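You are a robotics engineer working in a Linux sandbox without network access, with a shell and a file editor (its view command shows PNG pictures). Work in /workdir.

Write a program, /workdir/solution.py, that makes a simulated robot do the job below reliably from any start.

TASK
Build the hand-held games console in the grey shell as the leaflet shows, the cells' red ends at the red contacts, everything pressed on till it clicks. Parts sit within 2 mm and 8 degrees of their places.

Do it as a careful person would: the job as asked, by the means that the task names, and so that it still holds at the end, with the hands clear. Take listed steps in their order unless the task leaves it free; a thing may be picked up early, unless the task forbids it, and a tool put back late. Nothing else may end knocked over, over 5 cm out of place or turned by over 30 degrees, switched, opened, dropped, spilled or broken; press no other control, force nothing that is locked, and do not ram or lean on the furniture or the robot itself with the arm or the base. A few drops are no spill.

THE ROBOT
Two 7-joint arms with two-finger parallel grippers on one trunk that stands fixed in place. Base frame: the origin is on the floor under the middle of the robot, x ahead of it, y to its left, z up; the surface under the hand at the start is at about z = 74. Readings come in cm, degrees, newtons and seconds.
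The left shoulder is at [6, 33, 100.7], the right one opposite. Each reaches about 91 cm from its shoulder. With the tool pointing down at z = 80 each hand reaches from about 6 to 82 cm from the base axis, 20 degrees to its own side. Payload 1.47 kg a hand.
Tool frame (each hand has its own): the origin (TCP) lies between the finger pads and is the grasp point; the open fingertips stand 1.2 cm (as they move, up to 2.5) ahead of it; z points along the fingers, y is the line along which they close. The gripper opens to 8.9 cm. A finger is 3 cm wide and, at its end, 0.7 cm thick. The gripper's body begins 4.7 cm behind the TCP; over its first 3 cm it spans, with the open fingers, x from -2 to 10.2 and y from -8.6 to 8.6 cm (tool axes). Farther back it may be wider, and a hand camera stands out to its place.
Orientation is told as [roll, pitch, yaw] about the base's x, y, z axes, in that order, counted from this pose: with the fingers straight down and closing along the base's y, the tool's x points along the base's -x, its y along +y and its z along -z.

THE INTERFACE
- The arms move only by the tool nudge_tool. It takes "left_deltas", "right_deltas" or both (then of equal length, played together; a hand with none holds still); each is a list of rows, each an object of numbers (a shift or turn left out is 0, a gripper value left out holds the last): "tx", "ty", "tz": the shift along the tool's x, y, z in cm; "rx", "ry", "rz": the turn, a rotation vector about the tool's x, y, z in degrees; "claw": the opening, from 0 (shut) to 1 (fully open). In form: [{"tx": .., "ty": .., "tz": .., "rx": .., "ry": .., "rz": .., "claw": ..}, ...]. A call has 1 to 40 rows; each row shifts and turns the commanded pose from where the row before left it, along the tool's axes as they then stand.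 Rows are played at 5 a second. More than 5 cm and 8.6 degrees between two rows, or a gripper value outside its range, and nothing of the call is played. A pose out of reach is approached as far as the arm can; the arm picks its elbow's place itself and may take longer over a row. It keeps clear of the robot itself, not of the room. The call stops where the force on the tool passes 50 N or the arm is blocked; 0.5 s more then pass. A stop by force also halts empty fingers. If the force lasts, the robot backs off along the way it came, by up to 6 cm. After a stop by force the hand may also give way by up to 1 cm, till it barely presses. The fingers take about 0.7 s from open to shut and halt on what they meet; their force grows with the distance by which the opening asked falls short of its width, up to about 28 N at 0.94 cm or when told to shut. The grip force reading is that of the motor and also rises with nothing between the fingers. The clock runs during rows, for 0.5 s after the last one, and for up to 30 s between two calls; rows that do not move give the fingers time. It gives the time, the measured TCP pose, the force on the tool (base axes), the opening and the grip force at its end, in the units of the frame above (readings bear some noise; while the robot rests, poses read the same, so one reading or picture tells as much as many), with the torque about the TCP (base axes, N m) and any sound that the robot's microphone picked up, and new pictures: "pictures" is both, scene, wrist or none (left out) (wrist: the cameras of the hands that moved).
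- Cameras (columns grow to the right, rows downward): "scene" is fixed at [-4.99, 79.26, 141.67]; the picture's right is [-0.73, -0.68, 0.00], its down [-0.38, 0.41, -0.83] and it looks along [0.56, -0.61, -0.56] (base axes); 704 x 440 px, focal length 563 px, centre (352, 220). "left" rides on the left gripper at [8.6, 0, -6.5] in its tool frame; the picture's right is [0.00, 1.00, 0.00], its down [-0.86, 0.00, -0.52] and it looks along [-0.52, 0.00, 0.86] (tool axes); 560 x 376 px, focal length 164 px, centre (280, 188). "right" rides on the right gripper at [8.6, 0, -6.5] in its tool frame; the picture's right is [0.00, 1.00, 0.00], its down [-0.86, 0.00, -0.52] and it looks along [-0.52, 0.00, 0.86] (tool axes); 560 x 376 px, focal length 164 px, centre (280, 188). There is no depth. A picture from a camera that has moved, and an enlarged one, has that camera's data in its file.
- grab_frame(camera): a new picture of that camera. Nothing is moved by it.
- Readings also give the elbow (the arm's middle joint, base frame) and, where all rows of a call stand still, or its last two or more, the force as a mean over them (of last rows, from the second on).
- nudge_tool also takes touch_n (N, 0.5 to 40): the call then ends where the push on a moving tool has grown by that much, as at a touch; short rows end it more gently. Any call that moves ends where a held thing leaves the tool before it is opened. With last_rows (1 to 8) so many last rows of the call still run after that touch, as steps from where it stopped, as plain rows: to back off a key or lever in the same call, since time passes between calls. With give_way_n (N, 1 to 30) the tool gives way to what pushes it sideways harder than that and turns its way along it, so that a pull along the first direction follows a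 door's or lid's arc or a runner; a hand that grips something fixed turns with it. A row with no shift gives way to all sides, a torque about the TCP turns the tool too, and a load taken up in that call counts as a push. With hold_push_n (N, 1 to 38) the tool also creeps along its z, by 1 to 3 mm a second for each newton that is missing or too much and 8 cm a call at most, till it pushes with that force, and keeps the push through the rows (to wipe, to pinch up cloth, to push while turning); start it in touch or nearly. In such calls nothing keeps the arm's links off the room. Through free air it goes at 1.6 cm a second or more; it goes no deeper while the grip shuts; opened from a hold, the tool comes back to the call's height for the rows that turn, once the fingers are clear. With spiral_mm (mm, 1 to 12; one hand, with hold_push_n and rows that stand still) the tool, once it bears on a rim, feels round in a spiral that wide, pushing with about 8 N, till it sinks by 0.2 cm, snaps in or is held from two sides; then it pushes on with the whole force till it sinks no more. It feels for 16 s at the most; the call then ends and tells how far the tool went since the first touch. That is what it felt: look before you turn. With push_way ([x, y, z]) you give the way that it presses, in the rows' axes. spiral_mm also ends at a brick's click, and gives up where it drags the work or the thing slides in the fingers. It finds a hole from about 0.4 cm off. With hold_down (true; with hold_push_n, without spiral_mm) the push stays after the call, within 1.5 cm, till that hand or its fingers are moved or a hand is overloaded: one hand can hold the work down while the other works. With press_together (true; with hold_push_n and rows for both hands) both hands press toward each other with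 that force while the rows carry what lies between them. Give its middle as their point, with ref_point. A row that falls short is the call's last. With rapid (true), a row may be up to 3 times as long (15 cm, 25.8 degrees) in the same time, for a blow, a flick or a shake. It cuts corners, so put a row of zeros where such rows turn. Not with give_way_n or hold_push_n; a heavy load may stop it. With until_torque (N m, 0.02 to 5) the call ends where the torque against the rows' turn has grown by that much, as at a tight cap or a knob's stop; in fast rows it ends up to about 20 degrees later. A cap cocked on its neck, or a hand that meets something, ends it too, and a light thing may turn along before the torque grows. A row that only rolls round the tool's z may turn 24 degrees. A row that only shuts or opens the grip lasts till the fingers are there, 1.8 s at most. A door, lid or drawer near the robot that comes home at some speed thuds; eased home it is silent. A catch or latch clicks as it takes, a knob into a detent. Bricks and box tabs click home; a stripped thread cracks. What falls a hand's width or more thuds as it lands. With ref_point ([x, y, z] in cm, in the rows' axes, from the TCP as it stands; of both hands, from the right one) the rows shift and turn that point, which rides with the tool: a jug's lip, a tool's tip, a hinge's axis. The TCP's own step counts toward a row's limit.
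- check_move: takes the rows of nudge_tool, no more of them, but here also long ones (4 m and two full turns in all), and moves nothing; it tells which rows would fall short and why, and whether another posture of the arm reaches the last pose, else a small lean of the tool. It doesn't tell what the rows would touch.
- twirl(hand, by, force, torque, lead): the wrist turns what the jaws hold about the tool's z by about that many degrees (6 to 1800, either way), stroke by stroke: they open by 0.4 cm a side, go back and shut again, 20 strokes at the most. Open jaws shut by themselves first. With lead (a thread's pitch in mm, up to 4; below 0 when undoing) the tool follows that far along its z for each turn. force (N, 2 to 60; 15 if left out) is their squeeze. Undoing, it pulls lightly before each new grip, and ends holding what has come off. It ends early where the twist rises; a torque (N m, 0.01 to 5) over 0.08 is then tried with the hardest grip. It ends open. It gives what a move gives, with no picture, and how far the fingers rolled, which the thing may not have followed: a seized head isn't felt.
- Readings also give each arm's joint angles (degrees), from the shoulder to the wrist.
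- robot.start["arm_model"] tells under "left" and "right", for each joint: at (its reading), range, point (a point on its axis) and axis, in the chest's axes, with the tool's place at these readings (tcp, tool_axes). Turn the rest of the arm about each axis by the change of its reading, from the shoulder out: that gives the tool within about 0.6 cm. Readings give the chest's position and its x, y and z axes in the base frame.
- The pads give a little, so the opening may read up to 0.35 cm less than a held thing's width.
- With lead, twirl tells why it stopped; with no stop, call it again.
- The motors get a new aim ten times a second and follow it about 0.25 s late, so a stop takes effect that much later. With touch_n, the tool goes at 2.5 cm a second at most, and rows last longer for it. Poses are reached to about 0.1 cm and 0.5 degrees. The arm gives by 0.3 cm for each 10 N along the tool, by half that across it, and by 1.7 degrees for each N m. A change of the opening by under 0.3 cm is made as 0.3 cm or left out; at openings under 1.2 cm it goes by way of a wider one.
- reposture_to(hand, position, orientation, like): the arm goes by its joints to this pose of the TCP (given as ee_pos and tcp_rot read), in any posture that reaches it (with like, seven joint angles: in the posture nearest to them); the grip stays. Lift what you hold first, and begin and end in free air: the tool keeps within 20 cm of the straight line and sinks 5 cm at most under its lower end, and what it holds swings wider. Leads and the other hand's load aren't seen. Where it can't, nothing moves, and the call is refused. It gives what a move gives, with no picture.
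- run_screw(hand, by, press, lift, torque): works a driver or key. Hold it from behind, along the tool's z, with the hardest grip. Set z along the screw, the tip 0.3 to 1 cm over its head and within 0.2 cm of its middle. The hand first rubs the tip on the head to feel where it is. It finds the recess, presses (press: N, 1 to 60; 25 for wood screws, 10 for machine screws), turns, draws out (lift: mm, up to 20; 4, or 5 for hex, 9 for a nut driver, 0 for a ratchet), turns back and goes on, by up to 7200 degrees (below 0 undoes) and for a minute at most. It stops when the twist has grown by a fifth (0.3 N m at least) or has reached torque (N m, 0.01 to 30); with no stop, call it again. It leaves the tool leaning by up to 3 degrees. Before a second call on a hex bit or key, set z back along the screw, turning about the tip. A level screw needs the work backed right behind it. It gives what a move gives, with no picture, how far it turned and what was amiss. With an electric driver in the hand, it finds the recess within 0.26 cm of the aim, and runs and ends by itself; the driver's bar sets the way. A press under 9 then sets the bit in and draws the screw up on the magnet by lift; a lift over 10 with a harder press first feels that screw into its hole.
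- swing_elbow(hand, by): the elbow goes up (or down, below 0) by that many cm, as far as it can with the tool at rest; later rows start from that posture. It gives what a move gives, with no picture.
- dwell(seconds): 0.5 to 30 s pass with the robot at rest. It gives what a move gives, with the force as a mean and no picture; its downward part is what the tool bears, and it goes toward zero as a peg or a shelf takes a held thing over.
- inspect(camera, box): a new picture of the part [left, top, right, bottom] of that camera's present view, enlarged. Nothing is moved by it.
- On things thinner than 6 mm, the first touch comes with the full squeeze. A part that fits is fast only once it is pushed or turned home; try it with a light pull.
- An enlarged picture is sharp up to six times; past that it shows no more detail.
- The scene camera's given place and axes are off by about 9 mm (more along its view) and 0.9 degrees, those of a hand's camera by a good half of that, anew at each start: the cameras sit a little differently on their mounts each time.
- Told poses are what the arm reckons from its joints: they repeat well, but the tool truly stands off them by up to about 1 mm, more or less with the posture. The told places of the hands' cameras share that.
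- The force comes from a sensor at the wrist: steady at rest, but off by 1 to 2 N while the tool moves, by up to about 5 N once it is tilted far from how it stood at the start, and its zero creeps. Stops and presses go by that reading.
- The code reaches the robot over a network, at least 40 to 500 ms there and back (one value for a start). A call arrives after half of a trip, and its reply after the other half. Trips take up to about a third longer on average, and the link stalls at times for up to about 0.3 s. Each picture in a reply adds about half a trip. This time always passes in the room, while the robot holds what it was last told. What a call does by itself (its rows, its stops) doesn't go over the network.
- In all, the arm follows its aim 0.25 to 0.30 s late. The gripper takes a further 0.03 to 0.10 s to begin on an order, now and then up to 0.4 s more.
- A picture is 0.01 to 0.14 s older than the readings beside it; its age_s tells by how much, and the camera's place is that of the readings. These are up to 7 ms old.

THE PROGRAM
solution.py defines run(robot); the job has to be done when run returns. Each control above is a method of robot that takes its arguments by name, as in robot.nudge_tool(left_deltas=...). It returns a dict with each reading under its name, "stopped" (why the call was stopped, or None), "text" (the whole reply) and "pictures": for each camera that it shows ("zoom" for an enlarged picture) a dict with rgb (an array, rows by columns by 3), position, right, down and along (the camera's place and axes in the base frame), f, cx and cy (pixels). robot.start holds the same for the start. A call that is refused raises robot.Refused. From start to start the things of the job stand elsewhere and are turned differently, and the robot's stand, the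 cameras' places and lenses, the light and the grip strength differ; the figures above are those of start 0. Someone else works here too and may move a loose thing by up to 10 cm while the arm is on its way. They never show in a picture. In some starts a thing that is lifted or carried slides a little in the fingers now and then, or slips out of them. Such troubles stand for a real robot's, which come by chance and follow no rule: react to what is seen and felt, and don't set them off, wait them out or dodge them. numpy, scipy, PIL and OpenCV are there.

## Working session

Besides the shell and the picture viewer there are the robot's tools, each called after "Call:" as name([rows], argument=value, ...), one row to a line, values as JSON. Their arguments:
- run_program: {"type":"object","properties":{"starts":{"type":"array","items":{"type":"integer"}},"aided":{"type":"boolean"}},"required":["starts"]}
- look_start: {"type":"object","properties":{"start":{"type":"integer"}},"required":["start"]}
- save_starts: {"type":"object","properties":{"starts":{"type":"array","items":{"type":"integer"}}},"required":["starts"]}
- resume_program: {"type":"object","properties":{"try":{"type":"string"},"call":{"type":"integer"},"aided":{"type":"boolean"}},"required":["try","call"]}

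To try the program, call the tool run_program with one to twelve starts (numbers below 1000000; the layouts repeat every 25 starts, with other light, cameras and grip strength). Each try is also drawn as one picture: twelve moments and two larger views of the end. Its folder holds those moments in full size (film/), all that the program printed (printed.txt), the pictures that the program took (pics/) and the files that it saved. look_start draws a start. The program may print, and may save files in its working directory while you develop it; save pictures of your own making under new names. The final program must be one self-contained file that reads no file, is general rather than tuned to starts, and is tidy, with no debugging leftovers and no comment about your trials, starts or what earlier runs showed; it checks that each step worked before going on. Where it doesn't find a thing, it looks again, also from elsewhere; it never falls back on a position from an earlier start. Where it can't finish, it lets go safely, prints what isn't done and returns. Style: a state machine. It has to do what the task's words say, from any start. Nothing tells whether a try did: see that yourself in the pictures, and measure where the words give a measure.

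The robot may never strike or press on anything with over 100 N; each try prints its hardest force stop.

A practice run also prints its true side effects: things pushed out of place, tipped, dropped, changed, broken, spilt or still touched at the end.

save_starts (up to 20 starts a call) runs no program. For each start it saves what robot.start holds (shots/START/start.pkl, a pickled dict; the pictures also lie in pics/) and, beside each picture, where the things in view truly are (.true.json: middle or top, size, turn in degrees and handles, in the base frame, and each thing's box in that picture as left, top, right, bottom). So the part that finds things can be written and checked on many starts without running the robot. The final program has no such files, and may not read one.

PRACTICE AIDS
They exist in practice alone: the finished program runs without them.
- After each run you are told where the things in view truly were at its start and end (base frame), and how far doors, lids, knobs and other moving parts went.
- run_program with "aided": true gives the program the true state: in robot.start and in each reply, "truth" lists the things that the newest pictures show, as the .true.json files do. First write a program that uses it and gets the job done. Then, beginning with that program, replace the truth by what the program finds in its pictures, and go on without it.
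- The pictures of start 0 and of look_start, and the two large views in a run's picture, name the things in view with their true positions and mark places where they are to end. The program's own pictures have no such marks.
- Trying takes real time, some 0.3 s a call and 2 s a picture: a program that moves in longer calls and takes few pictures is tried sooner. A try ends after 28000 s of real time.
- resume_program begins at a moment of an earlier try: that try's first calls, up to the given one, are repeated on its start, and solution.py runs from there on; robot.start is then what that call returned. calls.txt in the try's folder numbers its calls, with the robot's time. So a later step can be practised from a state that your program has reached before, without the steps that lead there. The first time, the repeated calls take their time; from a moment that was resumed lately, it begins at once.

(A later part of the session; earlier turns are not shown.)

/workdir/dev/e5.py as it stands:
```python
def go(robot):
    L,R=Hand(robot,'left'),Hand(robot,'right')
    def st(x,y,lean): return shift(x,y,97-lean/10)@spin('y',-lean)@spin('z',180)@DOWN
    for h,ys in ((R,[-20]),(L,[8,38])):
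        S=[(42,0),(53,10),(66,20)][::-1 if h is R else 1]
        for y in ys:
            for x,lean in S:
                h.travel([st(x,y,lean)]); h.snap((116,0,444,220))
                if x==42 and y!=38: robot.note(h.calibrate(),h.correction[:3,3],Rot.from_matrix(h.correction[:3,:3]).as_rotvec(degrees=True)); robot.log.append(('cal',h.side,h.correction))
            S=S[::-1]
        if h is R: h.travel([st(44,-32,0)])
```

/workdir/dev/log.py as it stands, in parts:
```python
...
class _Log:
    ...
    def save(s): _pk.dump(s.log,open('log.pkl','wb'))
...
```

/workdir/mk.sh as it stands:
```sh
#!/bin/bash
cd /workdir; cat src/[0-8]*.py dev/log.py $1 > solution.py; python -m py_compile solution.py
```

Call:
run_program(starts=[0,1,2,3,4,5,6,7,8,9,10,11], aided=true)

```text
start 0: the program crashed; ended at 0 s after 0 calls; force stops 0; side effects: none; picture: runs/008_start0/film.png
truly, at the start (base frame, cm): grey console shell middle [62.2, 6.1, 75.4], turned -177.0 degrees; green main board middle [67.1, 35.7, 74.4], turned 126.0 degrees; white key board middle [55.3, 18.8, 75.3], turned 46.0 degrees; purple key board middle [41.7, -28.9, 75.3], turned 150.0 degrees; teal lithium cell middle [38.4, 40.5, 74.9], turned -76.0 degrees; teal lithium cell middle [38.6, 33.7, 74.9], turned 102.0 degrees; blue computer module middle [61.0, -20.4, 74.7], turned -119.0 degrees; black direction pad middle [66.6, 48.5, 74.9], turned -106.0 degrees; red button middle [46.5, -9.5, 74.7], turned 127.0 degrees; yellow button middle [58.5, -28.2, 74.7], turned -147.0 degrees; orange grip cover middle [51.8, 52.1, 75.0], turned 19.0 degrees; cream grip cover middle [69.3, -33.7, 75.0], turned 134.0 degrees; black screen cover middle [71.8, -12.1, 75.0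], turned -125.0 degrees; grey thumb cap middle [36.0, 3.3, 74.8], turned -1.0 degrees; grey thumb cap middle [43.2, 7.2, 74.8], turned -162.0 degrees; cream cell rest middle [53.8, 37.0, 74.5], turned -90.0 degrees
truly, at the end (base frame, cm): grey console shell middle [62.2, 6.1, 75.4], turned -177.0 degrees; green main board middle [67.1, 35.7, 74.4], turned 126.0 degrees; white key board middle [55.3, 18.8, 75.3], turned 46.0 degrees; purple key board middle [41.7, -28.9, 75.3], turned 150.0 degrees; teal lithium cell middle [38.4, 40.5, 74.9], turned -76.0 degrees; teal lithium cell middle [38.6, 33.7, 74.9], turned 102.0 degrees; blue computer module middle [61.0, -20.4, 74.7], turned -119.0 degrees; black direction pad middle [66.6, 48.5, 74.9], turned -106.0 degrees; red button middle [46.5, -9.5, 74.7], turned 127.0 degrees; yellow button middle [58.5, -28.2, 74.7], turned -147.0 degrees; orange grip cover middle [51.8, 52.1, 75.0], turned 19.0 degrees; cream grip cover middle [69.3, -33.7, 75.0], turned 134.0 degrees; black screen cover middle [71.8, -12.1, 75.0], turned -125.0 degrees; grey thumb cap middle [36.0, 3.3, 74.8], turned -1.0 degrees; grey thumb cap middle [43.2, 7.2, 74.8], turned -162.0 degrees; cream cell rest middle [53.8, 37.0, 74.5], turned -90.0 degrees
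Traceback (most recent call last):
KeyError: 'run'

start 1: the program crashed; ended at 0 s after 0 calls; force stops 0; side effects: none; picture: runs/008_start1/film.png
truly, at the start (base frame, cm): grey console shell middle [65.2, 4.7, 75.4], turned -91.0 degrees; green main board middle [84.1, 43.2, 74.4], turned 137.0 degrees; white key board middle [62.6, 36.0, 75.3], turned 132.0 degrees; purple key board middle [53.7, -4.5, 75.3], turned -93.0 degrees; teal lithium cell middle [55.7, 25.7, 75.3], turned -108.0 degrees; teal lithium cell middle [49.0, 38.3, 74.9], turned -76.0 degrees; blue computer module middle [61.3, -30.1, 74.7], turned -40.0 degrees; black direction pad middle [56.8, 7.6, 74.9], turned -165.0 degrees; red button middle [46.8, -1.6, 74.7], turned -151.0 degrees; yellow button middle [51.4, 9.7, 74.7], turned -101.0 degrees; orange grip cover middle [62.0, 53.2, 75.0], turned -20.0 degrees; cream grip cover middle [64.9, -19.3, 75.0], turned 38.0 degrees; black screen cover middle [50.8, -26.8, 75.0], turned 128.0 degrees; grey thumb cap middle [43.0, 28.6, 74.8], turned 36.0 degrees; grey thumb cap middle [71.4, -32.3, 74.8], turned -29.0 degrees; cream cell rest middle [55.0, 23.6, 74.5], turned -108.0 degrees
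truly, at the end (base frame, cm): grey console shell middle [65.2, 4.7, 75.4], turned -91.0 degrees; green main board middle [84.1, 43.2, 74.4], turned 137.0 degrees; white key board middle [62.6, 36.0, 75.3], turned 132.0 degrees; purple key board middle [53.7, -4.5, 75.3], turned -93.0 degrees; teal lithium cell middle [55.7, 25.7, 75.3], turned -108.0 degrees; teal lithium cell middle [49.0, 38.3, 74.9], turned -76.0 degrees; blue computer module middle [61.3, -30.1, 74.7], turned -40.0 degrees; black direction pad middle [56.8, 7.6, 74.9], turned -165.0 degrees; red button middle [46.8, -1.6, 74.7], turned -151.0 degrees; yellow button middle [51.4, 9.7, 74.7], turned -101.0 degrees; orange grip cover middle [62.0, 53.2, 75.0], turned -20.0 degrees; cream grip cover middle [64.9, -19.3, 75.0], turned 38.0 degrees; black screen cover middle [50.8, -26.8, 75.0], turned 128.0 degrees; grey thumb cap middle [43.0, 28.6, 74.8], turned 36.0 degrees; grey thumb cap middle [71.4, -32.3, 74.8], turned -29.0 degrees; cream cell rest middle [55.0, 23.6, 74.5], turned -108.0 degrees
Traceback (most recent call last):
KeyError: 'run'

start 2: the program crashed; ended at 0 s after 0 calls; force stops 0; side effects: none; picture: runs/008_start2/film.png
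truly, at the start (base frame, cm): grey console shell middle [69.1, 6.9, 75.4], turned 162.0 degrees; green main board middle [67.7, 22.8, 74.4], turned -43.0 degrees; white key board middle [47.7, 17.5, 75.3], turned -135.0 degrees; purple key board middle [51.5, -0.6, 75.3], turned -6.0 degrees; teal lithium cell middle [66.1, 40.9, 74.9], turned -179.0 degrees; teal lithium cell middle [57.1, 29.3, 75.3], turned -88.0 degrees; blue computer module middle [80.7, -25.2, 74.7], turned 148.0 degrees; black direction pad middle [74.7, 34.5, 74.9], turned 141.0 degrees; red button middle [47.1, -8.5, 74.7], turned 172.0 degrees; yellow button middle [44.6, -19.7, 74.7], turned -92.0 degrees; orange grip cover middle [82.8, 33.9, 75.0], turned 179.0 degrees; cream grip cover middle [65.9, -24.1, 75.0], turned 48.0 degrees; black screen cover middle [65.0, -10.0, 75.0], turned 105.0 degrees; grey thumb cap middle [48.8, 33.1, 74.8], turned 166.0 degrees; grey thumb cap middle [56.2, -12.7, 74.8], turned -104.0 degrees; cream cell rest middle [57.0, 31.5, 74.5], turned -88.0 degrees
truly, at the end (base frame, cm): grey console shell middle [69.1, 6.9, 75.4], turned 162.0 degrees; green main board middle [67.7, 22.8, 74.4], turned -43.0 degrees; white key board middle [47.7, 17.5, 75.3], turned -135.0 degrees; purple key board middle [51.5, -0.6, 75.3], turned -6.0 degrees; teal lithium cell middle [66.1, 40.9, 74.9], turned -179.0 degrees; teal lithium cell middle [57.1, 29.3, 75.3], turned -88.0 degrees; blue computer module middle [80.7, -25.2, 74.7], turned 148.0 degrees; black direction pad middle [74.7, 34.5, 74.9], turned 141.0 degrees; red button middle [47.1, -8.5, 74.7], turned 172.0 degrees; yellow button middle [44.6, -19.7, 74.7], turned -92.0 degrees; orange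 grip cover middle [82.8, 33.9, 75.0], turned 179.0 degrees; cream grip cover middle [65.9, -24.1, 75.0], turned 48.0 degrees; black screen cover middle [65.0, -10.0, 75.0], turned 105.0 degrees; grey thumb cap middle [48.8, 33.1, 74.8], turned 166.0 degrees; grey thumb cap middle [56.2, -12.7, 74.8], turned -104.0 degrees; cream cell rest middle [57.0, 31.5, 74.5], turned -88.0 degrees
Traceback (most recent call last):
KeyError: 'run'

start 3: the program crashed; ended at 0 s after 0 calls; force stops 0; side effects: none; picture: runs/008_start3/film.png
truly, at the start (base frame, cm): grey console shell middle [65.4, 12.3, 75.4], turned -1.0 degrees; green main board middle [67.9, 54.5, 74.4], turned -85.0 degrees; white key board middle [75.2, 26.4, 75.3], turned -159.0 degrees; purple key board middle [45.1, 4.1, 75.3], turned -20.0 degrees; teal lithium cell middle [56.1, 56.6, 74.9], turned -109.0 degrees; teal lithium cell middle [41.6, 35.2, 74.9], turned -170.0 degrees; blue computer module middle [73.8, -26.8, 74.7], turned 175.0 degrees; black direction pad middle [75.4, 44.1, 74.9], turned -49.0 degrees; red button middle [48.9, -14.8, 74.7], turned -4.0 degrees; yellow button middle [80.2, -0.6, 74.7], turned 34.0 degrees; orange grip cover middle [47.9, 23.6, 75.0], turned -162.0 degrees; cream grip cover middle [56.3, -15.9, 75.0], turned -174.0 degrees; black screen cover middle [56.9, -2.8, 75.0], turned -108.0 degrees; grey thumb cap middle [84.6, 42.2, 74.8], turned -147.0 degrees; grey thumb cap middle [78.1, -16.2, 74.8], turned 140.0 degrees; cream cell rest middle [58.8, 42.0, 74.5], turned -90.0 degrees
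truly, at the end (base frame, cm): grey console shell middle [65.4, 12.3, 75.4], turned -1.0 degrees; green main board middle [67.9, 54.5, 74.4], turned -85.0 degrees; white key board middle [75.2, 26.4, 75.3], turned -159.0 degrees; purple key board middle [45.1, 4.1, 75.3], turned -20.0 degrees; teal lithium cell middle [56.1, 56.6, 74.9], turned -109.0 degrees; teal lithium cell middle [41.6, 35.2, 74.9], turned -170.0 degrees; blue computer module middle [73.8, -26.8, 74.7], turned 175.0 degrees; black direction pad middle [75.4, 44.1, 74.9], turned -49.0 degrees; red button middle [48.9, -14.8, 74.7], turned -4.0 degrees; yellow button middle [80.2, -0.6, 74.7], turned 34.0 degrees; orange grip cover middle [47.9, 23.6, 75.0], turned -162.0 degrees; cream grip cover middle [56.3, -15.9, 75.0], turned -174.0 degrees; black screen cover middle [56.9, -2.8, 75.0], turned -108.0 degrees; grey thumb cap middle [84.6, 42.2, 74.8], turned -147.0 degrees; grey thumb cap middle [78.1, -16.2, 74.8], turned 140.0 degrees; cream cell rest middle [58.8, 42.0, 74.5], turned -90.0 degrees
Traceback (most recent call last):
KeyError: 'run'

start 4: the program crashed; ended at 0 s after 0 calls; force stops 0; side effects: none; picture: runs/008_start4/film.png
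truly, at the start (base frame, cm): grey console shell middle [66.8, 13.0, 75.4], turned -90.0 degrees; green main board middle [52.9, 21.7, 74.4], turned 11.0 degrees; white key board middle [77.9, 24.1, 75.3], turned 2.0 degrees; purple key board middle [57.6, -19.3, 75.3], turned 171.0 degrees; teal lithium cell middle [50.6, 47.5, 74.9], turned 70.0 degrees; teal lithium cell middle [47.3, 30.6, 74.9], turned 176.0 degrees; blue computer module middle [51.1, -3.8, 74.7], turned -12.0 degrees; black direction pad middle [57.5, 29.4, 74.9], turned -7.0 degrees; red button middle [65.6, -3.0, 74.7], turned -178.0 degrees; yellow button middle [72.4, -22.2, 74.7], turned 172.0 degrees; orange grip cover middle [81.4, 45.8, 75.0], turned -42.0 degrees; cream grip cover middle [72.4, -12.5, 75.0], turned -60.0 degrees; black screen cover middle [78.1, 1.8, 75.0], turned -91.0 degrees; grey thumb cap middle [59.7, 11.7, 74.8], turned 179.0 degrees; grey thumb cap middle [61.7, -26.3, 74.8], turned 2.0 degrees
truly, at the end (base frame, cm): grey console shell middle [66.8, 13.0, 75.4], turned -90.0 degrees; green main board middle [52.9, 21.7, 74.4], turned 11.0 degrees; white key board middle [77.9, 24.1, 75.3], turned 2.0 degrees; purple key board middle [57.6, -19.3, 75.3], turned 171.0 degrees; teal lithium cell middle [50.6, 47.5, 74.9], turned 70.0 degrees; teal lithium cell middle [47.3, 30.6, 74.9], turned 176.0 degrees; blue computer module middle [51.1, -3.8, 74.7], turned -12.0 degrees; black direction pad middle [57.5, 29.4, 74.9], turned -7.0 degrees; red button middle [65.6, -3.0, 74.7], turned -178.0 degrees; yellow button middle [72.4, -22.2, 74.7], turned 172.0 degrees; orange grip cover middle [81.4, 45.8, 75.0], turned -42.0 degrees; cream grip cover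 middle [72.4, -12.5, 75.0], turned -60.0 degrees; black screen cover middle [78.1, 1.8, 75.0], turned -91.0 degrees; grey thumb cap middle [59.7, 11.7, 74.8], turned 179.0 degrees; grey thumb cap middle [61.7, -26.3, 74.8], turned 2.0 degrees
Traceback (most recent call last):
KeyError: 'run'

start 5: the program crashed; ended at 0 s after 0 calls; force stops 0; side effects: none; picture: runs/008_start5/film.png
truly, at the start (base frame, cm): grey console shell middle [55.6, 14.8, 75.4], turned 172.0 degrees; green main board middle [64.0, 30.0, 74.4], turned -75.0 degrees; white key board middle [59.1, -1.3, 75.3], turned -155.0 degrees; purple key board middle [50.8, -26.5, 75.3], turned 171.0 degrees; teal lithium cell middle [38.6, 38.5, 74.9], turned 78.0 degrees; teal lithium cell middle [37.4, 28.5, 74.9], turned -77.0 degrees; blue computer module middle [42.5, 1.3, 74.7], turned -121.0 degrees; black direction pad middle [48.8, 28.6, 74.9], turned -58.0 degrees; red button middle [65.8, -8.2, 74.7], turned -25.0 degrees; yellow button middle [69.7, -9.4, 74.7], turned -156.0 degrees; orange grip cover middle [69.7, 50.4, 75.0], turned 18.0 degrees; cream grip cover middle [47.4, -9.8, 75.0], turned 163.0 degrees; black screen cover middle [70.2, 0.5, 75.0], turned -78.0 degrees; grey thumb cap middle [67.6, 39.6, 74.8], turned 15.0 degrees; grey thumb cap middle [59.5, -34.0, 74.8], turned -130.0 degrees; cream cell rest middle [53.8, 37.0, 74.5], turned -90.0 degrees
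truly, at the end (base frame, cm): grey console shell middle [55.6, 14.8, 75.4], turned 172.0 degrees; green main board middle [64.0, 30.0, 74.4], turned -75.0 degrees; white key board middle [59.1, -1.3, 75.3], turned -155.0 degrees; purple key board middle [50.8, -26.5, 75.3], turned 171.0 degrees; teal lithium cell middle [38.6, 38.5, 74.9], turned 78.0 degrees; teal lithium cell middle [37.4, 28.5, 74.9], turned -77.0 degrees; blue computer module middle [42.5, 1.3, 74.7], turned -121.0 degrees; black direction pad middle [48.8, 28.6, 74.9], turned -58.0 degrees; red button middle [65.8, -8.2, 74.7], turned -25.0 degrees; yellow button middle [69.7, -9.4, 74.7], turned -156.0 degrees; orange grip cover middle [69.7, 50.4, 75.0], turned 18.0 degrees; cream grip cover middle [47.4, -9.8, 75.0], turned 163.0 degrees; black screen cover middle [70.2, 0.5, 75.0], turned -78.0 degrees; grey thumb cap middle [67.6, 39.6, 74.8], turned 15.0 degrees; grey thumb cap middle [59.5, -34.0, 74.8], turned -130.0 degrees; cream cell rest middle [53.8, 37.0, 74.5], turned -90.0 degrees
Traceback (most recent call last):
KeyError: 'run'

start 6: the program crashed; ended at 0 s after 0 calls; force stops 0; side effects: none; picture: runs/008_start6/film.png
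truly, at the start (base frame, cm): grey console shell middle [65.6, 14.1, 75.4], turned -86.0 degrees; green main board middle [77.0, 17.8, 74.4], turned 102.0 degrees; white key board middle [50.3, 20.1, 75.3], turned -14.0 degrees; purple key board middle [61.3, -6.7, 75.3], turned -67.0 degrees; teal lithium cell middle [41.7, 47.5, 74.9], turned -142.0 degrees; teal lithium cell middle [50.7, 27.6, 74.9], turned -102.0 degrees; blue computer module middle [78.0, 3.9, 74.7], turned 28.0 degrees; black direction pad middle [72.5, 32.8, 74.9], turned -65.0 degrees; red button middle [47.2, 2.2, 74.7], turned -23.0 degrees; yellow button middle [56.2, -0.1, 74.7], turned -167.0 degrees; orange grip cover middle [82.4, 44.2, 75.0], turned -53.0 degrees; cream grip cover middle [82.8, -14.0, 75.0], turned 105.0 degrees; black screen cover middle [66.9, -31.7, 75.0], turned 115.0 degrees; grey thumb cap middle [77.5, 34.2, 74.8], turned -58.0 degrees; grey thumb cap middle [60.2, -21.7, 74.8], turned 59.0 degrees; cream cell rest middle [58.8, 42.0, 74.5], turned -90.0 degrees
truly, at the end (base frame, cm): grey console shell middle [65.6, 14.1, 75.4], turned -86.0 degrees; green main board middle [77.0, 17.8, 74.4], turned 102.0 degrees; white key board middle [50.3, 20.1, 75.3], turned -14.0 degrees; purple key board middle [61.3, -6.7, 75.3], turned -67.0 degrees; teal lithium cell middle [41.7, 47.5, 74.9], turned -142.0 degrees; teal lithium cell middle [50.7, 27.6, 74.9], turned -102.0 degrees; blue computer module middle [78.0, 3.9, 74.7], turned 28.0 degrees; black direction pad middle [72.5, 32.8, 74.9], turned -65.0 degrees; red button middle [47.2, 2.2, 74.7], turned -23.0 degrees; yellow button middle [56.2, -0.1, 74.7], turned -167.0 degrees; orange grip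 cover middle [82.4, 44.2, 75.0], turned -53.0 degrees; cream grip cover middle [82.8, -14.0, 75.0], turned 105.0 degrees; black screen cover middle [66.9, -31.7, 75.0], turned 115.0 degrees; grey thumb cap middle [77.5, 34.2, 74.8], turned -58.0 degrees; grey thumb cap middle [60.2, -21.7, 74.8], turned 59.0 degrees; cream cell rest middle [58.8, 42.0, 74.5], turned -90.0 degrees
Traceback (most recent call last):
KeyError: 'run'

start 7: the program crashed; ended at 0 s after 0 calls; force stops 0; side effects: none; picture: runs/008_start7/film.png
truly, at the start (base frame, cm): grey console shell middle [50.0, 5.3, 75.4], turned 149.0 degrees; green main board middle [73.4, 20.2, 74.4], turned -65.0 degrees; white key board middle [62.4, 23.2, 75.3], turned 13.0 degrees; purple key board middle [84.0, -18.8, 75.3], turned 143.0 degrees; teal lithium cell middle [34.1, 38.2, 74.9], turned 104.0 degrees; teal lithium cell middle [50.0, 23.0, 74.9], turned 35.0 degrees; blue computer module middle [50.9, -21.8, 74.7], turned -21.0 degrees; black direction pad middle [75.9, 46.7, 74.9], turned -166.0 degrees; red button middle [47.1, -15.8, 74.7], turned 146.0 degrees; yellow button middle [66.2, 3.8, 74.7], turned 137.0 degrees; orange grip cover middle [63.7, 38.1, 75.0], turned -25.0 degrees; cream grip cover middle [68.5, -18.1, 75.0], turned 27.0 degrees; black screen cover middle [72.9, -3.5, 75.0], turned -95.0 degrees; grey thumb cap middle [53.5, 34.2, 74.8], turned 164.0 degrees; grey thumb cap middle [60.8, -9.6, 74.8], turned -163.0 degrees; cream cell rest middle [53.8, 42.0, 74.5], turned -90.0 degrees
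truly, at the end (base frame, cm): grey console shell middle [50.0, 5.3, 75.4], turned 149.0 degrees; green main board middle [73.4, 20.2, 74.4], turned -65.0 degrees; white key board middle [62.4, 23.2, 75.3], turned 13.0 degrees; purple key board middle [84.0, -18.8, 75.3], turned 143.0 degrees; teal lithium cell middle [34.1, 38.2, 74.9], turned 104.0 degrees; teal lithium cell middle [50.0, 23.0, 74.9], turned 35.0 degrees; blue computer module middle [50.9, -21.8, 74.7], turned -21.0 degrees; black direction pad middle [75.9, 46.7, 74.9], turned -166.0 degrees; red button middle [47.1, -15.8, 74.7], turned 146.0 degrees; yellow button middle [66.2, 3.8, 74.7], turned 137.0 degrees; orange grip cover middle [63.7, 38.1, 75.0], turned -25.0 degrees; cream grip cover middle [68.5, -18.1, 75.0], turned 27.0 degrees; black screen cover middle [72.9, -3.5, 75.0], turned -95.0 degrees; grey thumb cap middle [53.5, 34.2, 74.8], turned 164.0 degrees; grey thumb cap middle [60.8, -9.6, 74.8], turned -163.0 degrees; cream cell rest middle [53.8, 42.0, 74.5], turned -90.0 degrees
Traceback (most recent call last):
KeyError: 'run'

start 8: the program crashed; ended at 0 s after 0 calls; force stops 0; side effects: none; picture: runs/008_start8/film.png
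truly, at the start (base frame, cm): grey console shell middle [61.2, 6.6, 75.4], turned -89.0 degrees; green main board middle [66.6, 25.5, 74.4], turned -51.0 degrees; white key board middle [73.5, 7.4, 75.3], turned -15.0 degrees; purple key board middle [44.9, -10.7, 75.3], turned -138.0 degrees; teal lithium cell middle [58.2, 42.3, 75.3], turned -90.0 degrees; teal lithium cell middle [53.5, 27.1, 74.9], turned 146.0 degrees; blue computer module middle [66.8, -10.3, 74.7], turned 160.0 degrees; black direction pad middle [39.6, 25.6, 74.9], turned -94.0 degrees; red button middle [47.4, 8.7, 74.7], turned -146.0 degrees; yellow button middle [52.8, 15.7, 74.7], turned -127.0 degrees; orange grip cover middle [84.1, 39.8, 75.0], turned -48.0 degrees; cream grip cover middle [63.6, -27.2, 75.0], turned 135.0 degrees; black screen cover middle [47.2, -27.8, 75.0], turned -141.0 degrees; grey thumb cap middle [73.2, -5.3, 74.8], turned -7.0 degrees; grey thumb cap middle [80.8, -17.4, 74.8], turned -68.0 degrees; cream cell rest middle [58.2, 40.1, 74.5], turned -90.0 degrees
truly, at the end (base frame, cm): grey console shell middle [61.2, 6.6, 75.4], turned -89.0 degrees; green main board middle [66.6, 25.5, 74.4], turned -51.0 degrees; white key board middle [73.5, 7.4, 75.3], turned -15.0 degrees; purple key board middle [44.9, -10.7, 75.3], turned -138.0 degrees; teal lithium cell middle [58.2, 42.3, 75.3], turned -90.0 degrees; teal lithium cell middle [53.5, 27.1, 74.9], turned 146.0 degrees; blue computer module middle [66.8, -10.3, 74.7], turned 160.0 degrees; black direction pad middle [39.6, 25.6, 74.9], turned -94.0 degrees; red button middle [47.4, 8.7, 74.7], turned -146.0 degrees; yellow button middle [52.8, 15.7, 74.7], turned -127.0 degrees; orange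 grip cover middle [84.1, 39.8, 75.0], turned -48.0 degrees; cream grip cover middle [63.6, -27.2, 75.0], turned 135.0 degrees; black screen cover middle [47.2, -27.8, 75.0], turned -141.0 degrees; grey thumb cap middle [73.2, -5.3, 74.8], turned -7.0 degrees; grey thumb cap middle [80.8, -17.4, 74.8], turned -68.0 degrees; cream cell rest middle [58.2, 40.1, 74.5], turned -90.0 degrees
Traceback (most recent call last):
KeyError: 'run'

start 9: the program crashed; ended at 0 s after 0 calls; force stops 0; side effects: none; picture: runs/008_start9/film.png
truly, at the start (base frame, cm): grey console shell middle [67.9, 13.0, 75.4], turned -89.0 degrees; green main board middle [56.8, 11.7, 74.4], turned -79.0 degrees; white key board middle [72.7, 32.6, 75.3], turned 80.0 degrees; purple key board middle [47.4, 24.2, 75.3], turned -109.0 degrees; teal lithium cell middle [45.4, 37.5, 74.9], turned 17.0 degrees; teal lithium cell middle [68.3, 42.3, 74.9], turned 173.0 degrees; blue computer module middle [45.6, -8.0, 74.7], turned -71.0 degrees; black direction pad middle [72.7, 51.5, 74.9], turned -87.0 degrees; red button middle [65.2, -9.6, 74.7], turned -91.0 degrees; yellow button middle [57.6, -13.1, 74.7], turned 64.0 degrees; orange grip cover middle [90.0, 42.3, 75.0], turned -68.0 degrees; cream grip cover middle [78.2, 11.2, 75.0], turned 11.0 degrees; black screen cover middle [73.3, -7.4, 75.0], turned -61.0 degrees; grey thumb cap middle [61.2, 28.2, 74.8], turned 140.0 degrees; grey thumb cap middle [78.3, 21.0, 74.8], turned -137.0 degrees; cream cell rest middle [58.8, 42.0, 74.5], turned -90.0 degrees
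truly, at the end (base frame, cm): grey console shell middle [67.9, 13.0, 75.4], turned -89.0 degrees; green main board middle [56.8, 11.7, 74.4], turned -79.0 degrees; white key board middle [72.7, 32.6, 75.3], turned 80.0 degrees; purple key board middle [47.4, 24.2, 75.3], turned -109.0 degrees; teal lithium cell middle [45.4, 37.5, 74.9], turned 17.0 degrees; teal lithium cell middle [68.3, 42.3, 74.9], turned 173.0 degrees; blue computer module middle [45.6, -8.0, 74.7], turned -71.0 degrees; black direction pad middle [72.7, 51.5, 74.9], turned -87.0 degrees; red button middle [65.2, -9.6, 74.7], turned -91.0 degrees; yellow button middle [57.6, -13.1, 74.7], turned 64.0 degrees; orange grip cover middle [90.0, 42.3, 75.0], turned -68.0 degrees; cream grip cover middle [78.2, 11.2, 75.0], turned 11.0 degrees; black screen cover middle [73.3, -7.4, 75.0], turned -61.0 degrees; grey thumb cap middle [61.2, 28.2, 74.8], turned 140.0 degrees; grey thumb cap middle [78.3, 21.0, 74.8], turned -137.0 degrees; cream cell rest middle [58.8, 42.0, 74.5], turned -90.0 degrees
Traceback (most recent call last):
KeyError: 'run'

start 10: the program crashed; ended at 0 s after 0 calls; force stops 0; side effects: none; picture: runs/008_start10/film.png
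truly, at the start (base frame, cm): grey console shell middle [59.7, 14.9, 75.4], turned -124.0 degrees; green main board middle [77.8, 31.6, 74.4], turned -75.0 degrees; white key board middle [68.3, 46.0, 75.3], turned 11.0 degrees; purple key board middle [42.8, 0.7, 75.3], turned 34.0 degrees; teal lithium cell middle [57.9, 56.6, 74.9], turned 70.0 degrees; teal lithium cell middle [57.1, 39.2, 75.3], turned -127.0 degrees; blue computer module middle [48.1, -20.9, 74.7], turned 42.0 degrees; black direction pad middle [38.9, 30.5, 74.9], turned 106.0 degrees; red button middle [61.8, -9.7, 74.7], turned -24.0 degrees; yellow button middle [69.3, -9.4, 74.7], turned -161.0 degrees; orange grip cover middle [79.0, 56.0, 75.0], turned -93.0 degrees; cream grip cover middle [80.6, -23.7, 75.0], turned 19.0 degrees; black screen cover middle [76.1, 18.7, 75.0], turned -99.0 degrees; grey thumb cap middle [75.7, 9.7, 74.8], turned 46.0 degrees; grey thumb cap middle [60.8, -5.5, 74.8], turned 161.0 degrees; cream cell rest middle [58.4, 41.0, 74.5], turned -127.0 degrees
truly, at the end (base frame, cm): grey console shell middle [59.7, 14.9, 75.4], turned -124.0 degrees; green main board middle [77.8, 31.6, 74.4], turned -75.0 degrees; white key board middle [68.3, 46.0, 75.3], turned 11.0 degrees; purple key board middle [42.8, 0.7, 75.3], turned 34.0 degrees; teal lithium cell middle [57.9, 56.6, 74.9], turned 70.0 degrees; teal lithium cell middle [57.1, 39.2, 75.3], turned -127.0 degrees; blue computer module middle [48.1, -20.9, 74.7], turned 42.0 degrees; black direction pad middle [38.9, 30.5, 74.9], turned 106.0 degrees; red button middle [61.8, -9.7, 74.7], turned -24.0 degrees; yellow button middle [69.3, -9.4, 74.7], turned -161.0 degrees; orange grip cover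 middle [79.0, 56.0, 75.0], turned -93.0 degrees; cream grip cover middle [80.6, -23.7, 75.0], turned 19.0 degrees; black screen cover middle [76.1, 18.7, 75.0], turned -99.0 degrees; grey thumb cap middle [75.7, 9.7, 74.8], turned 46.0 degrees; grey thumb cap middle [60.8, -5.5, 74.8], turned 161.0 degrees; cream cell rest middle [58.4, 41.0, 74.5], turned -127.0 degrees
Traceback (most recent call last):
KeyError: 'run'

start 11: the program crashed; ended at 0 s after 0 calls; force stops 0; side effects: none; picture: runs/008_start11/film.png
truly, at the start (base frame, cm): grey console shell middle [57.8, 14.6, 75.4], turned -130.0 degrees; green main board middle [69.8, 40.6, 74.4], turned -122.0 degrees; white key board middle [56.8, 31.6, 75.3], turned -95.0 degrees; purple key board middle [66.1, -7.0, 75.3], turned -180.0 degrees; teal lithium cell middle [57.1, 54.3, 74.9], turned 97.0 degrees; teal lithium cell middle [39.9, 30.4, 74.9], turned 39.0 degrees; blue computer module middle [52.7, -2.0, 74.7], turned 16.0 degrees; black direction pad middle [73.0, 56.8, 74.9], turned 15.0 degrees; yellow button middle [71.2, 8.5, 74.7], turned 167.0 degrees; orange grip cover middle [85.8, 45.9, 75.0], turned -119.0 degrees; cream grip cover middle [52.3, -22.4, 75.0], turned -66.0 degrees; black screen cover middle [66.5, -24.2, 75.0], turned -48.0 degrees; grey thumb cap middle [41.4, 9.8, 74.8], turned 81.0 degrees; grey thumb cap middle [57.8, -13.2, 74.8], turned -126.0 degrees; cream cell rest middle [53.8, 42.0, 74.5], turned -90.0 degrees
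truly, at the end (base frame, cm): grey console shell middle [57.8, 14.6, 75.4], turned -130.0 degrees; green main board middle [69.8, 40.6, 74.4], turned -122.0 degrees; white key board middle [56.8, 31.6, 75.3], turned -95.0 degrees; purple key board middle [66.1, -7.0, 75.3], turned -180.0 degrees; teal lithium cell middle [57.1, 54.3, 74.9], turned 97.0 degrees; teal lithium cell middle [39.9, 30.4, 74.9], turned 39.0 degrees; blue computer module middle [52.7, -2.0, 74.7], turned 16.0 degrees; black direction pad middle [73.0, 56.8, 74.9], turned 15.0 degrees; yellow button middle [71.2, 8.5, 74.7], turned 167.0 degrees; orange grip cover middle [85.8, 45.9, 75.0], turned -119.0 degrees; cream grip cover middle [52.3, -22.4, 75.0], turned -66.0 degrees; black screen cover middle [66.5, -24.2, 75.0], turned -48.0 degrees; grey thumb cap middle [41.4, 9.8, 74.8], turned 81.0 degrees; grey thumb cap middle [57.8, -13.2, 74.8], turned -126.0 degrees; cream cell rest middle [53.8, 42.0, 74.5], turned -90.0 degrees
Traceback (most recent call last):
KeyError: 'run'
```

```bash
cd /workdir; ls runs; cat runs/*_start9/calls.log | cut -c1-200
```

```text
002_start1
003_start0
004_start0
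005_start0
006_start0
007_start0
008_start0
008_start1
008_start10
008_start11
008_start2
008_start3
008_start4
008_start5
008_start6
008_start7
008_start8
008_start9cat: 'runs/*_start9/calls.log': No such file or directory
```

```bash
cd /workdir && rm -rf runs/008_* && cat >> dev/log.py <<'EOF'
np.set_printoptions(precision=2,suppress=True,linewidth=170)
def run(robot):
    robot=_Log(robot)
    try: go(robot)
    finally: robot.save()
EOF
./mk.sh dev/e5.py; grep -n "^def run\|^def go" solution.py
```

```text
519:def run(robot):
523:def go(robot):
```

Call:
run_program(starts=[1,3,4,6,7,9,10,11], aided=true)

```text
start 1: the program ran to its end; ended at 20 s after 21 calls; force stops 0; side effects: none; picture: runs/009_start1/film.png
truly, at the start (base frame, cm): grey console shell middle [65.2, 4.7, 75.4], turned -91.0 degrees; green main board middle [84.1, 43.2, 74.4], turned 137.0 degrees; white key board middle [62.6, 36.0, 75.3], turned 132.0 degrees; purple key board middle [53.7, -4.5, 75.3], turned -93.0 degrees; teal lithium cell middle [55.7, 25.7, 75.3], turned -108.0 degrees; teal lithium cell middle [49.0, 38.3, 74.9], turned -76.0 degrees; blue computer module middle [61.3, -30.1, 74.7], turned -40.0 degrees; black direction pad middle [56.8, 7.6, 74.9], turned -165.0 degrees; red button middle [46.8, -1.6, 74.7], turned -151.0 degrees; yellow button middle [51.4, 9.7, 74.7], turned -101.0 degrees; orange grip cover middle [62.0, 53.2, 75.0], turned -20.0 degrees; cream grip cover middle [64.9, -19.3, 75.0], turned 38.0 degrees; black screen cover middle [50.8, -26.8, 75.0], turned 128.0 degrees; grey thumb cap middle [43.0, 28.6, 74.8], turned 36.0 degrees; grey thumb cap middle [71.4, -32.3, 74.8], turned -29.0 degrees; cream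 cell rest middle [55.0, 23.6, 74.5], turned -108.0 degrees
truly, at the end (base frame, cm): grey console shell middle [65.2, 4.7, 75.4], turned -91.0 degrees; green main board middle [84.1, 43.2, 74.4], turned 137.0 degrees; white key board middle [62.6, 36.0, 75.3], turned 132.0 degrees; purple key board middle [53.7, -4.5, 75.3], turned -93.0 degrees; teal lithium cell middle [55.7, 25.7, 75.3], turned -108.0 degrees; teal lithium cell middle [49.0, 38.3, 74.9], turned -76.0 degrees; blue computer module middle [61.3, -30.1, 74.7], turned -40.0 degrees; black direction pad middle [56.8, 7.6, 74.9], turned -165.0 degrees; red button middle [46.8, -1.6, 74.7], turned -151.0 degrees; yellow button middle [51.4, 9.7, 74.7], turned -101.0 degrees; orange grip cover middle [62.0, 53.2, 75.0], turned -20.0 degrees; cream grip cover middle [64.9, -19.3, 75.0], turned 38.0 degrees; black screen cover middle [50.8, -26.8, 75.0], turned 128.0 degrees; grey thumb cap middle [43.0, 28.6, 74.8], turned 36.0 degrees; grey thumb cap middle [71.4, -32.3, 74.8], turned -29.0 degrees; cream cell rest middle [55.0, 23.6, 74.5], turned -108.0 degrees

start 3: the program ran to its end; ended at 21 s after 21 calls; force stops 0; side effects: none; picture: runs/009_start3/film.png
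truly, at the start (base frame, cm): grey console shell middle [65.4, 12.3, 75.4], turned -1.0 degrees; green main board middle [67.9, 54.5, 74.4], turned -85.0 degrees; white key board middle [75.2, 26.4, 75.3], turned -159.0 degrees; purple key board middle [45.1, 4.1, 75.3], turned -20.0 degrees; teal lithium cell middle [56.1, 56.6, 74.9], turned -109.0 degrees; teal lithium cell middle [41.6, 35.2, 74.9], turned -170.0 degrees; blue computer module middle [73.8, -26.8, 74.7], turned 175.0 degrees; black direction pad middle [75.4, 44.1, 74.9], turned -49.0 degrees; red button middle [48.9, -14.8, 74.7], turned -4.0 degrees; yellow button middle [80.2, -0.6, 74.7], turned 34.0 degrees; orange grip cover middle [47.9, 23.6, 75.0], turned -162.0 degrees; cream grip cover middle [56.3, -15.9, 75.0], turned -174.0 degrees; black screen cover middle [56.9, -2.8, 75.0], turned -108.0 degrees; grey thumb cap middle [84.6, 42.2, 74.8], turned -147.0 degrees; grey thumb cap middle [78.1, -16.2, 74.8], turned 140.0 degrees; cream cell rest middle [58.8, 42.0, 74.5], turned -90.0 degrees
truly, at the end (base frame, cm): grey console shell middle [65.4, 12.3, 75.4], turned -1.0 degrees; green main board middle [67.9, 54.5, 74.4], turned -85.0 degrees; white key board middle [75.2, 26.4, 75.3], turned -159.0 degrees; purple key board middle [45.1, 4.1, 75.3], turned -20.0 degrees; teal lithium cell middle [56.1, 56.6, 74.9], turned -109.0 degrees; teal lithium cell middle [41.6, 35.2, 74.9], turned -170.0 degrees; blue computer module middle [73.8, -26.8, 74.7], turned 175.0 degrees; black direction pad middle [75.4, 44.1, 74.9], turned -49.0 degrees; red button middle [48.9, -14.8, 74.7], turned -4.0 degrees; yellow button middle [80.2, -0.6, 74.7], turned 34.0 degrees; orange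 grip cover middle [47.9, 23.6, 75.0], turned -162.0 degrees; cream grip cover middle [56.3, -15.9, 75.0], turned -174.0 degrees; black screen cover middle [56.9, -2.8, 75.0], turned -108.0 degrees; grey thumb cap middle [84.6, 42.2, 74.8], turned -147.0 degrees; grey thumb cap middle [78.1, -16.2, 74.8], turned 140.0 degrees; cream cell rest middle [58.8, 42.0, 74.5], turned -90.0 degrees

start 4: the program ran to its end; ended at 18 s after 21 calls; force stops 0; side effects: none; picture: runs/009_start4/film.png
truly, at the start (base frame, cm): grey console shell middle [66.8, 13.0, 75.4], turned -90.0 degrees; green main board middle [52.9, 21.7, 74.4], turned 11.0 degrees; white key board middle [77.9, 24.1, 75.3], turned 2.0 degrees; purple key board middle [57.6, -19.3, 75.3], turned 171.0 degrees; teal lithium cell middle [50.6, 47.5, 74.9], turned 70.0 degrees; teal lithium cell middle [47.3, 30.6, 74.9], turned 176.0 degrees; blue computer module middle [51.1, -3.8, 74.7], turned -12.0 degrees; black direction pad middle [57.5, 29.4, 74.9], turned -7.0 degrees; red button middle [65.6, -3.0, 74.7], turned -178.0 degrees; yellow button middle [72.4, -22.2, 74.7], turned 172.0 degrees; orange grip cover middle [81.4, 45.8, 75.0], turned -42.0 degrees; cream grip cover middle [72.4, -12.5, 75.0], turned -60.0 degrees; black screen cover middle [78.1, 1.8, 75.0], turned -91.0 degrees; grey thumb cap middle [59.7, 11.7, 74.8], turned 179.0 degrees; grey thumb cap middle [61.7, -26.3, 74.8], turned 2.0 degrees
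truly, at the end (base frame, cm): grey console shell middle [66.8, 13.0, 75.4], turned -90.0 degrees; green main board middle [52.9, 21.7, 74.4], turned 11.0 degrees; white key board middle [77.9, 24.1, 75.3], turned 2.0 degrees; purple key board middle [57.6, -19.3, 75.3], turned 171.0 degrees; teal lithium cell middle [50.6, 47.5, 74.9], turned 70.0 degrees; teal lithium cell middle [47.3, 30.6, 74.9], turned 176.0 degrees; blue computer module middle [51.1, -3.8, 74.7], turned -12.0 degrees; black direction pad middle [57.5, 29.4, 74.9], turned -7.0 degrees; red button middle [65.6, -3.0, 74.7], turned -178.0 degrees; yellow button middle [72.4, -22.2, 74.7], turned 172.0 degrees; orange grip cover middle [81.4, 45.8, 75.0], turned -42.0 degrees; cream grip cover middle [72.4, -12.5, 75.0], turned -60.0 degrees; black screen cover middle [78.1, 1.8, 75.0], turned -91.0 degrees; grey thumb cap middle [59.7, 11.7, 74.8], turned 179.0 degrees; grey thumb cap middle [61.7, -26.3, 74.8], turned 2.0 degrees; cream cell rest middle [58.8, 42.0, 74.5], turned -90.0 degrees

start 6: the program ran to its end; ended at 25 s after 21 calls; force stops 0; side effects: none; picture: runs/009_start6/film.png
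truly, at the start (base frame, cm): grey console shell middle [65.6, 14.1, 75.4], turned -86.0 degrees; green main board middle [77.0, 17.8, 74.4], turned 102.0 degrees; white key board middle [50.3, 20.1, 75.3], turned -14.0 degrees; purple key board middle [61.3, -6.7, 75.3], turned -67.0 degrees; teal lithium cell middle [41.7, 47.5, 74.9], turned -142.0 degrees; teal lithium cell middle [50.7, 27.6, 74.9], turned -102.0 degrees; blue computer module middle [78.0, 3.9, 74.7], turned 28.0 degrees; black direction pad middle [72.5, 32.8, 74.9], turned -65.0 degrees; red button middle [47.2, 2.2, 74.7], turned -23.0 degrees; yellow button middle [56.2, -0.1, 74.7], turned -167.0 degrees; orange grip cover middle [82.4, 44.2, 75.0], turned -53.0 degrees; cream grip cover middle [82.8, -14.0, 75.0], turned 105.0 degrees; black screen cover middle [66.9, -31.7, 75.0], turned 115.0 degrees; grey thumb cap middle [77.5, 34.2, 74.8], turned -58.0 degrees; grey thumb cap middle [60.2, -21.7, 74.8], turned 59.0 degrees; cream cell rest middle [58.8, 42.0, 74.5], turned -90.0 degrees
truly, at the end (base frame, cm): grey console shell middle [65.6, 14.1, 75.4], turned -86.0 degrees; green main board middle [77.0, 17.8, 74.4], turned 102.0 degrees; white key board middle [50.3, 20.1, 75.3], turned -14.0 degrees; purple key board middle [61.3, -6.7, 75.3], turned -67.0 degrees; teal lithium cell middle [41.7, 47.5, 74.9], turned -142.0 degrees; teal lithium cell middle [50.7, 27.6, 74.9], turned -102.0 degrees; blue computer module middle [78.0, 3.9, 74.7], turned 28.0 degrees; black direction pad middle [72.5, 32.8, 74.9], turned -65.0 degrees; red button middle [47.2, 2.2, 74.7], turned -23.0 degrees; yellow button middle [56.2, -0.1, 74.7], turned -167.0 degrees; orange grip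 cover middle [82.4, 44.2, 75.0], turned -53.0 degrees; cream grip cover middle [82.8, -14.0, 75.0], turned 105.0 degrees; black screen cover middle [66.9, -31.7, 75.0], turned 115.0 degrees; grey thumb cap middle [77.5, 34.2, 74.8], turned -58.0 degrees; grey thumb cap middle [60.2, -21.7, 74.8], turned 59.0 degrees; cream cell rest middle [58.8, 42.0, 74.5], turned -90.0 degrees

start 7: the program ran to its end; ended at 24 s after 21 calls; force stops 0; side effects: none; picture: runs/009_start7/film.png
truly, at the start (base frame, cm): grey console shell middle [50.0, 5.3, 75.4], turned 149.0 degrees; green main board middle [73.4, 20.2, 74.4], turned -65.0 degrees; white key board middle [62.4, 23.2, 75.3], turned 13.0 degrees; purple key board middle [84.0, -18.8, 75.3], turned 143.0 degrees; teal lithium cell middle [34.1, 38.2, 74.9], turned 104.0 degrees; teal lithium cell middle [50.0, 23.0, 74.9], turned 35.0 degrees; blue computer module middle [50.9, -21.8, 74.7], turned -21.0 degrees; black direction pad middle [75.9, 46.7, 74.9], turned -166.0 degrees; red button middle [47.1, -15.8, 74.7], turned 146.0 degrees; yellow button middle [66.2, 3.8, 74.7], turned 137.0 degrees; orange grip cover middle [63.7, 38.1, 75.0], turned -25.0 degrees; cream grip cover middle [68.5, -18.1, 75.0], turned 27.0 degrees; black screen cover middle [72.9, -3.5, 75.0], turned -95.0 degrees; grey thumb cap middle [53.5, 34.2, 74.8], turned 164.0 degrees; grey thumb cap middle [60.8, -9.6, 74.8], turned -163.0 degrees; cream cell rest middle [53.8, 42.0, 74.5], turned -90.0 degrees
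truly, at the end (base frame, cm): grey console shell middle [50.0, 5.3, 75.4], turned 149.0 degrees; green main board middle [73.4, 20.2, 74.4], turned -65.0 degrees; white key board middle [62.4, 23.2, 75.3], turned 13.0 degrees; purple key board middle [84.0, -18.8, 75.3], turned 143.0 degrees; teal lithium cell middle [34.1, 38.2, 74.9], turned 104.0 degrees; teal lithium cell middle [50.0, 23.0, 74.9], turned 35.0 degrees; blue computer module middle [50.9, -21.8, 74.7], turned -21.0 degrees; black direction pad middle [75.9, 46.7, 74.9], turned -166.0 degrees; red button middle [47.1, -15.8, 74.7], turned 146.0 degrees; yellow button middle [66.2, 3.8, 74.7], turned 137.0 degrees; orange grip cover middle [63.7, 38.1, 75.0], turned -25.0 degrees; cream grip cover middle [68.5, -18.1, 75.0], turned 27.0 degrees; black screen cover middle [72.9, -3.5, 75.0], turned -95.0 degrees; grey thumb cap middle [53.5, 34.2, 74.8], turned 164.0 degrees; grey thumb cap middle [60.8, -9.6, 74.8], turned -163.0 degrees; cream cell rest middle [53.8, 42.0, 74.5], turned -90.0 degrees

start 9: the program ran to its end; ended at 21 s after 21 calls; force stops 0; side effects: none; picture: runs/009_start9/film.png
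truly, at the start (base frame, cm): grey console shell middle [67.9, 13.0, 75.4], turned -89.0 degrees; green main board middle [56.8, 11.7, 74.4], turned -79.0 degrees; white key board middle [72.7, 32.6, 75.3], turned 80.0 degrees; purple key board middle [47.4, 24.2, 75.3], turned -109.0 degrees; teal lithium cell middle [45.4, 37.5, 74.9], turned 17.0 degrees; teal lithium cell middle [68.3, 42.3, 74.9], turned 173.0 degrees; blue computer module middle [45.6, -8.0, 74.7], turned -71.0 degrees; black direction pad middle [72.7, 51.5, 74.9], turned -87.0 degrees; red button middle [65.2, -9.6, 74.7], turned -91.0 degrees; yellow button middle [57.6, -13.1, 74.7], turned 64.0 degrees; orange grip cover middle [90.0, 42.3, 75.0], turned -68.0 degrees; cream grip cover middle [78.2, 11.2, 75.0], turned 11.0 degrees; black screen cover middle [73.3, -7.4, 75.0], turned -61.0 degrees; grey thumb cap middle [61.2, 28.2, 74.8], turned 140.0 degrees; grey thumb cap middle [78.3, 21.0, 74.8], turned -137.0 degrees; cream cell rest middle [58.8, 42.0, 74.5], turned -90.0 degrees
truly, at the end (base frame, cm): grey console shell middle [67.9, 13.0, 75.4], turned -89.0 degrees; green main board middle [56.8, 11.7, 74.4], turned -79.0 degrees; white key board middle [72.7, 32.6, 75.3], turned 80.0 degrees; purple key board middle [47.4, 24.2, 75.3], turned -109.0 degrees; teal lithium cell middle [45.4, 37.5, 74.9], turned 17.0 degrees; teal lithium cell middle [68.3, 42.3, 74.9], turned 173.0 degrees; blue computer module middle [45.6, -8.0, 74.7], turned -71.0 degrees; black direction pad middle [72.7, 51.5, 74.9], turned -87.0 degrees; red button middle [65.2, -9.6, 74.7], turned -91.0 degrees; yellow button middle [57.6, -13.1, 74.7], turned 64.0 degrees; orange grip cover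 middle [90.0, 42.3, 75.0], turned -68.0 degrees; cream grip cover middle [78.2, 11.2, 75.0], turned 11.0 degrees; black screen cover middle [73.3, -7.4, 75.0], turned -61.0 degrees; grey thumb cap middle [61.2, 28.2, 74.8], turned 140.0 degrees; grey thumb cap middle [78.3, 21.0, 74.8], turned -137.0 degrees; cream cell rest middle [58.8, 42.0, 74.5], turned -90.0 degrees

start 10: the program ran to its end; ended at 20 s after 21 calls; force stops 0; side effects: none; picture: runs/009_start10/film.png
truly, at the start (base frame, cm): grey console shell middle [59.7, 14.9, 75.4], turned -124.0 degrees; green main board middle [77.8, 31.6, 74.4], turned -75.0 degrees; white key board middle [68.3, 46.0, 75.3], turned 11.0 degrees; purple key board middle [42.8, 0.7, 75.3], turned 34.0 degrees; teal lithium cell middle [57.9, 56.6, 74.9], turned 70.0 degrees; teal lithium cell middle [57.1, 39.2, 75.3], turned -127.0 degrees; blue computer module middle [48.1, -20.9, 74.7], turned 42.0 degrees; black direction pad middle [38.9, 30.5, 74.9], turned 106.0 degrees; red button middle [61.8, -9.7, 74.7], turned -24.0 degrees; yellow button middle [69.3, -9.4, 74.7], turned -161.0 degrees; orange grip cover middle [79.0, 56.0, 75.0], turned -93.0 degrees; cream grip cover middle [80.6, -23.7, 75.0], turned 19.0 degrees; black screen cover middle [76.1, 18.7, 75.0], turned -99.0 degrees; grey thumb cap middle [75.7, 9.7, 74.8], turned 46.0 degrees; grey thumb cap middle [60.8, -5.5, 74.8], turned 161.0 degrees; cream cell rest middle [58.4, 41.0, 74.5], turned -127.0 degrees
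truly, at the end (base frame, cm): grey console shell middle [59.7, 14.9, 75.4], turned -124.0 degrees; green main board middle [77.8, 31.6, 74.4], turned -75.0 degrees; white key board middle [68.3, 46.0, 75.3], turned 11.0 degrees; purple key board middle [42.8, 0.7, 75.3], turned 34.0 degrees; teal lithium cell middle [57.9, 56.6, 74.9], turned 70.0 degrees; teal lithium cell middle [57.1, 39.2, 75.3], turned -127.0 degrees; blue computer module middle [48.1, -20.9, 74.7], turned 42.0 degrees; black direction pad middle [38.9, 30.5, 74.9], turned 106.0 degrees; red button middle [61.8, -9.7, 74.7], turned -24.0 degrees; yellow button middle [69.3, -9.4, 74.7], turned -161.0 degrees; orange grip cover middle [79.0, 56.0, 75.0], turned -93.0 degrees; cream grip cover middle [80.6, -23.7, 75.0], turned 19.0 degrees; black screen cover middle [76.1, 18.7, 75.0], turned -99.0 degrees; grey thumb cap middle [75.7, 9.7, 74.8], turned 46.0 degrees; grey thumb cap middle [60.8, -5.5, 74.8], turned 161.0 degrees; cream cell rest middle [58.4, 41.0, 74.5], turned -127.0 degrees

start 11: the program ran to its end; ended at 20 s after 21 calls; force stops 0; side effects: none; picture: runs/009_start11/film.png
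truly, at the start (base frame, cm): grey console shell middle [57.8, 14.6, 75.4], turned -130.0 degrees; green main board middle [69.8, 40.6, 74.4], turned -122.0 degrees; white key board middle [56.8, 31.6, 75.3], turned -95.0 degrees; purple key board middle [66.1, -7.0, 75.3], turned -180.0 degrees; teal lithium cell middle [57.1, 54.3, 74.9], turned 97.0 degrees; teal lithium cell middle [39.9, 30.4, 74.9], turned 39.0 degrees; blue computer module middle [52.7, -2.0, 74.7], turned 16.0 degrees; black direction pad middle [73.0, 56.8, 74.9], turned 15.0 degrees; yellow button middle [71.2, 8.5, 74.7], turned 167.0 degrees; orange grip cover middle [85.8, 45.9, 75.0], turned -119.0 degrees; cream grip cover middle [52.3, -22.4, 75.0], turned -66.0 degrees; black screen cover middle [66.5, -24.2, 75.0], turned -48.0 degrees; grey thumb cap middle [41.4, 9.8, 74.8], turned 81.0 degrees; grey thumb cap middle [57.8, -13.2, 74.8], turned -126.0 degrees; cream cell rest middle [53.8, 42.0, 74.5], turned -90.0 degrees
truly, at the end (base frame, cm): grey console shell middle [57.8, 14.6, 75.4], turned -130.0 degrees; green main board middle [69.8, 40.6, 74.4], turned -122.0 degrees; white key board middle [56.8, 31.6, 75.3], turned -95.0 degrees; purple key board middle [66.1, -7.0, 75.3], turned -180.0 degrees; teal lithium cell middle [57.1, 54.3, 74.9], turned 97.0 degrees; teal lithium cell middle [39.9, 30.4, 74.9], turned 39.0 degrees; blue computer module middle [52.7, -2.0, 74.7], turned 16.0 degrees; black direction pad middle [73.0, 56.8, 74.9], turned 15.0 degrees; orange grip cover middle [85.8, 45.9, 75.0], turned -119.0 degrees; cream grip cover middle [52.3, -22.4, 75.0], turned -66.0 degrees; black screen cover middle [66.5, -24.2, 75.0], turned -48.0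 degrees; grey thumb cap middle [41.4, 9.8, 74.8], turned 81.0 degrees; grey thumb cap middle [57.8, -13.2, 74.8], turned -126.0 degrees; cream cell rest middle [53.8, 42.0, 74.5], turned -90.0 degrees
```

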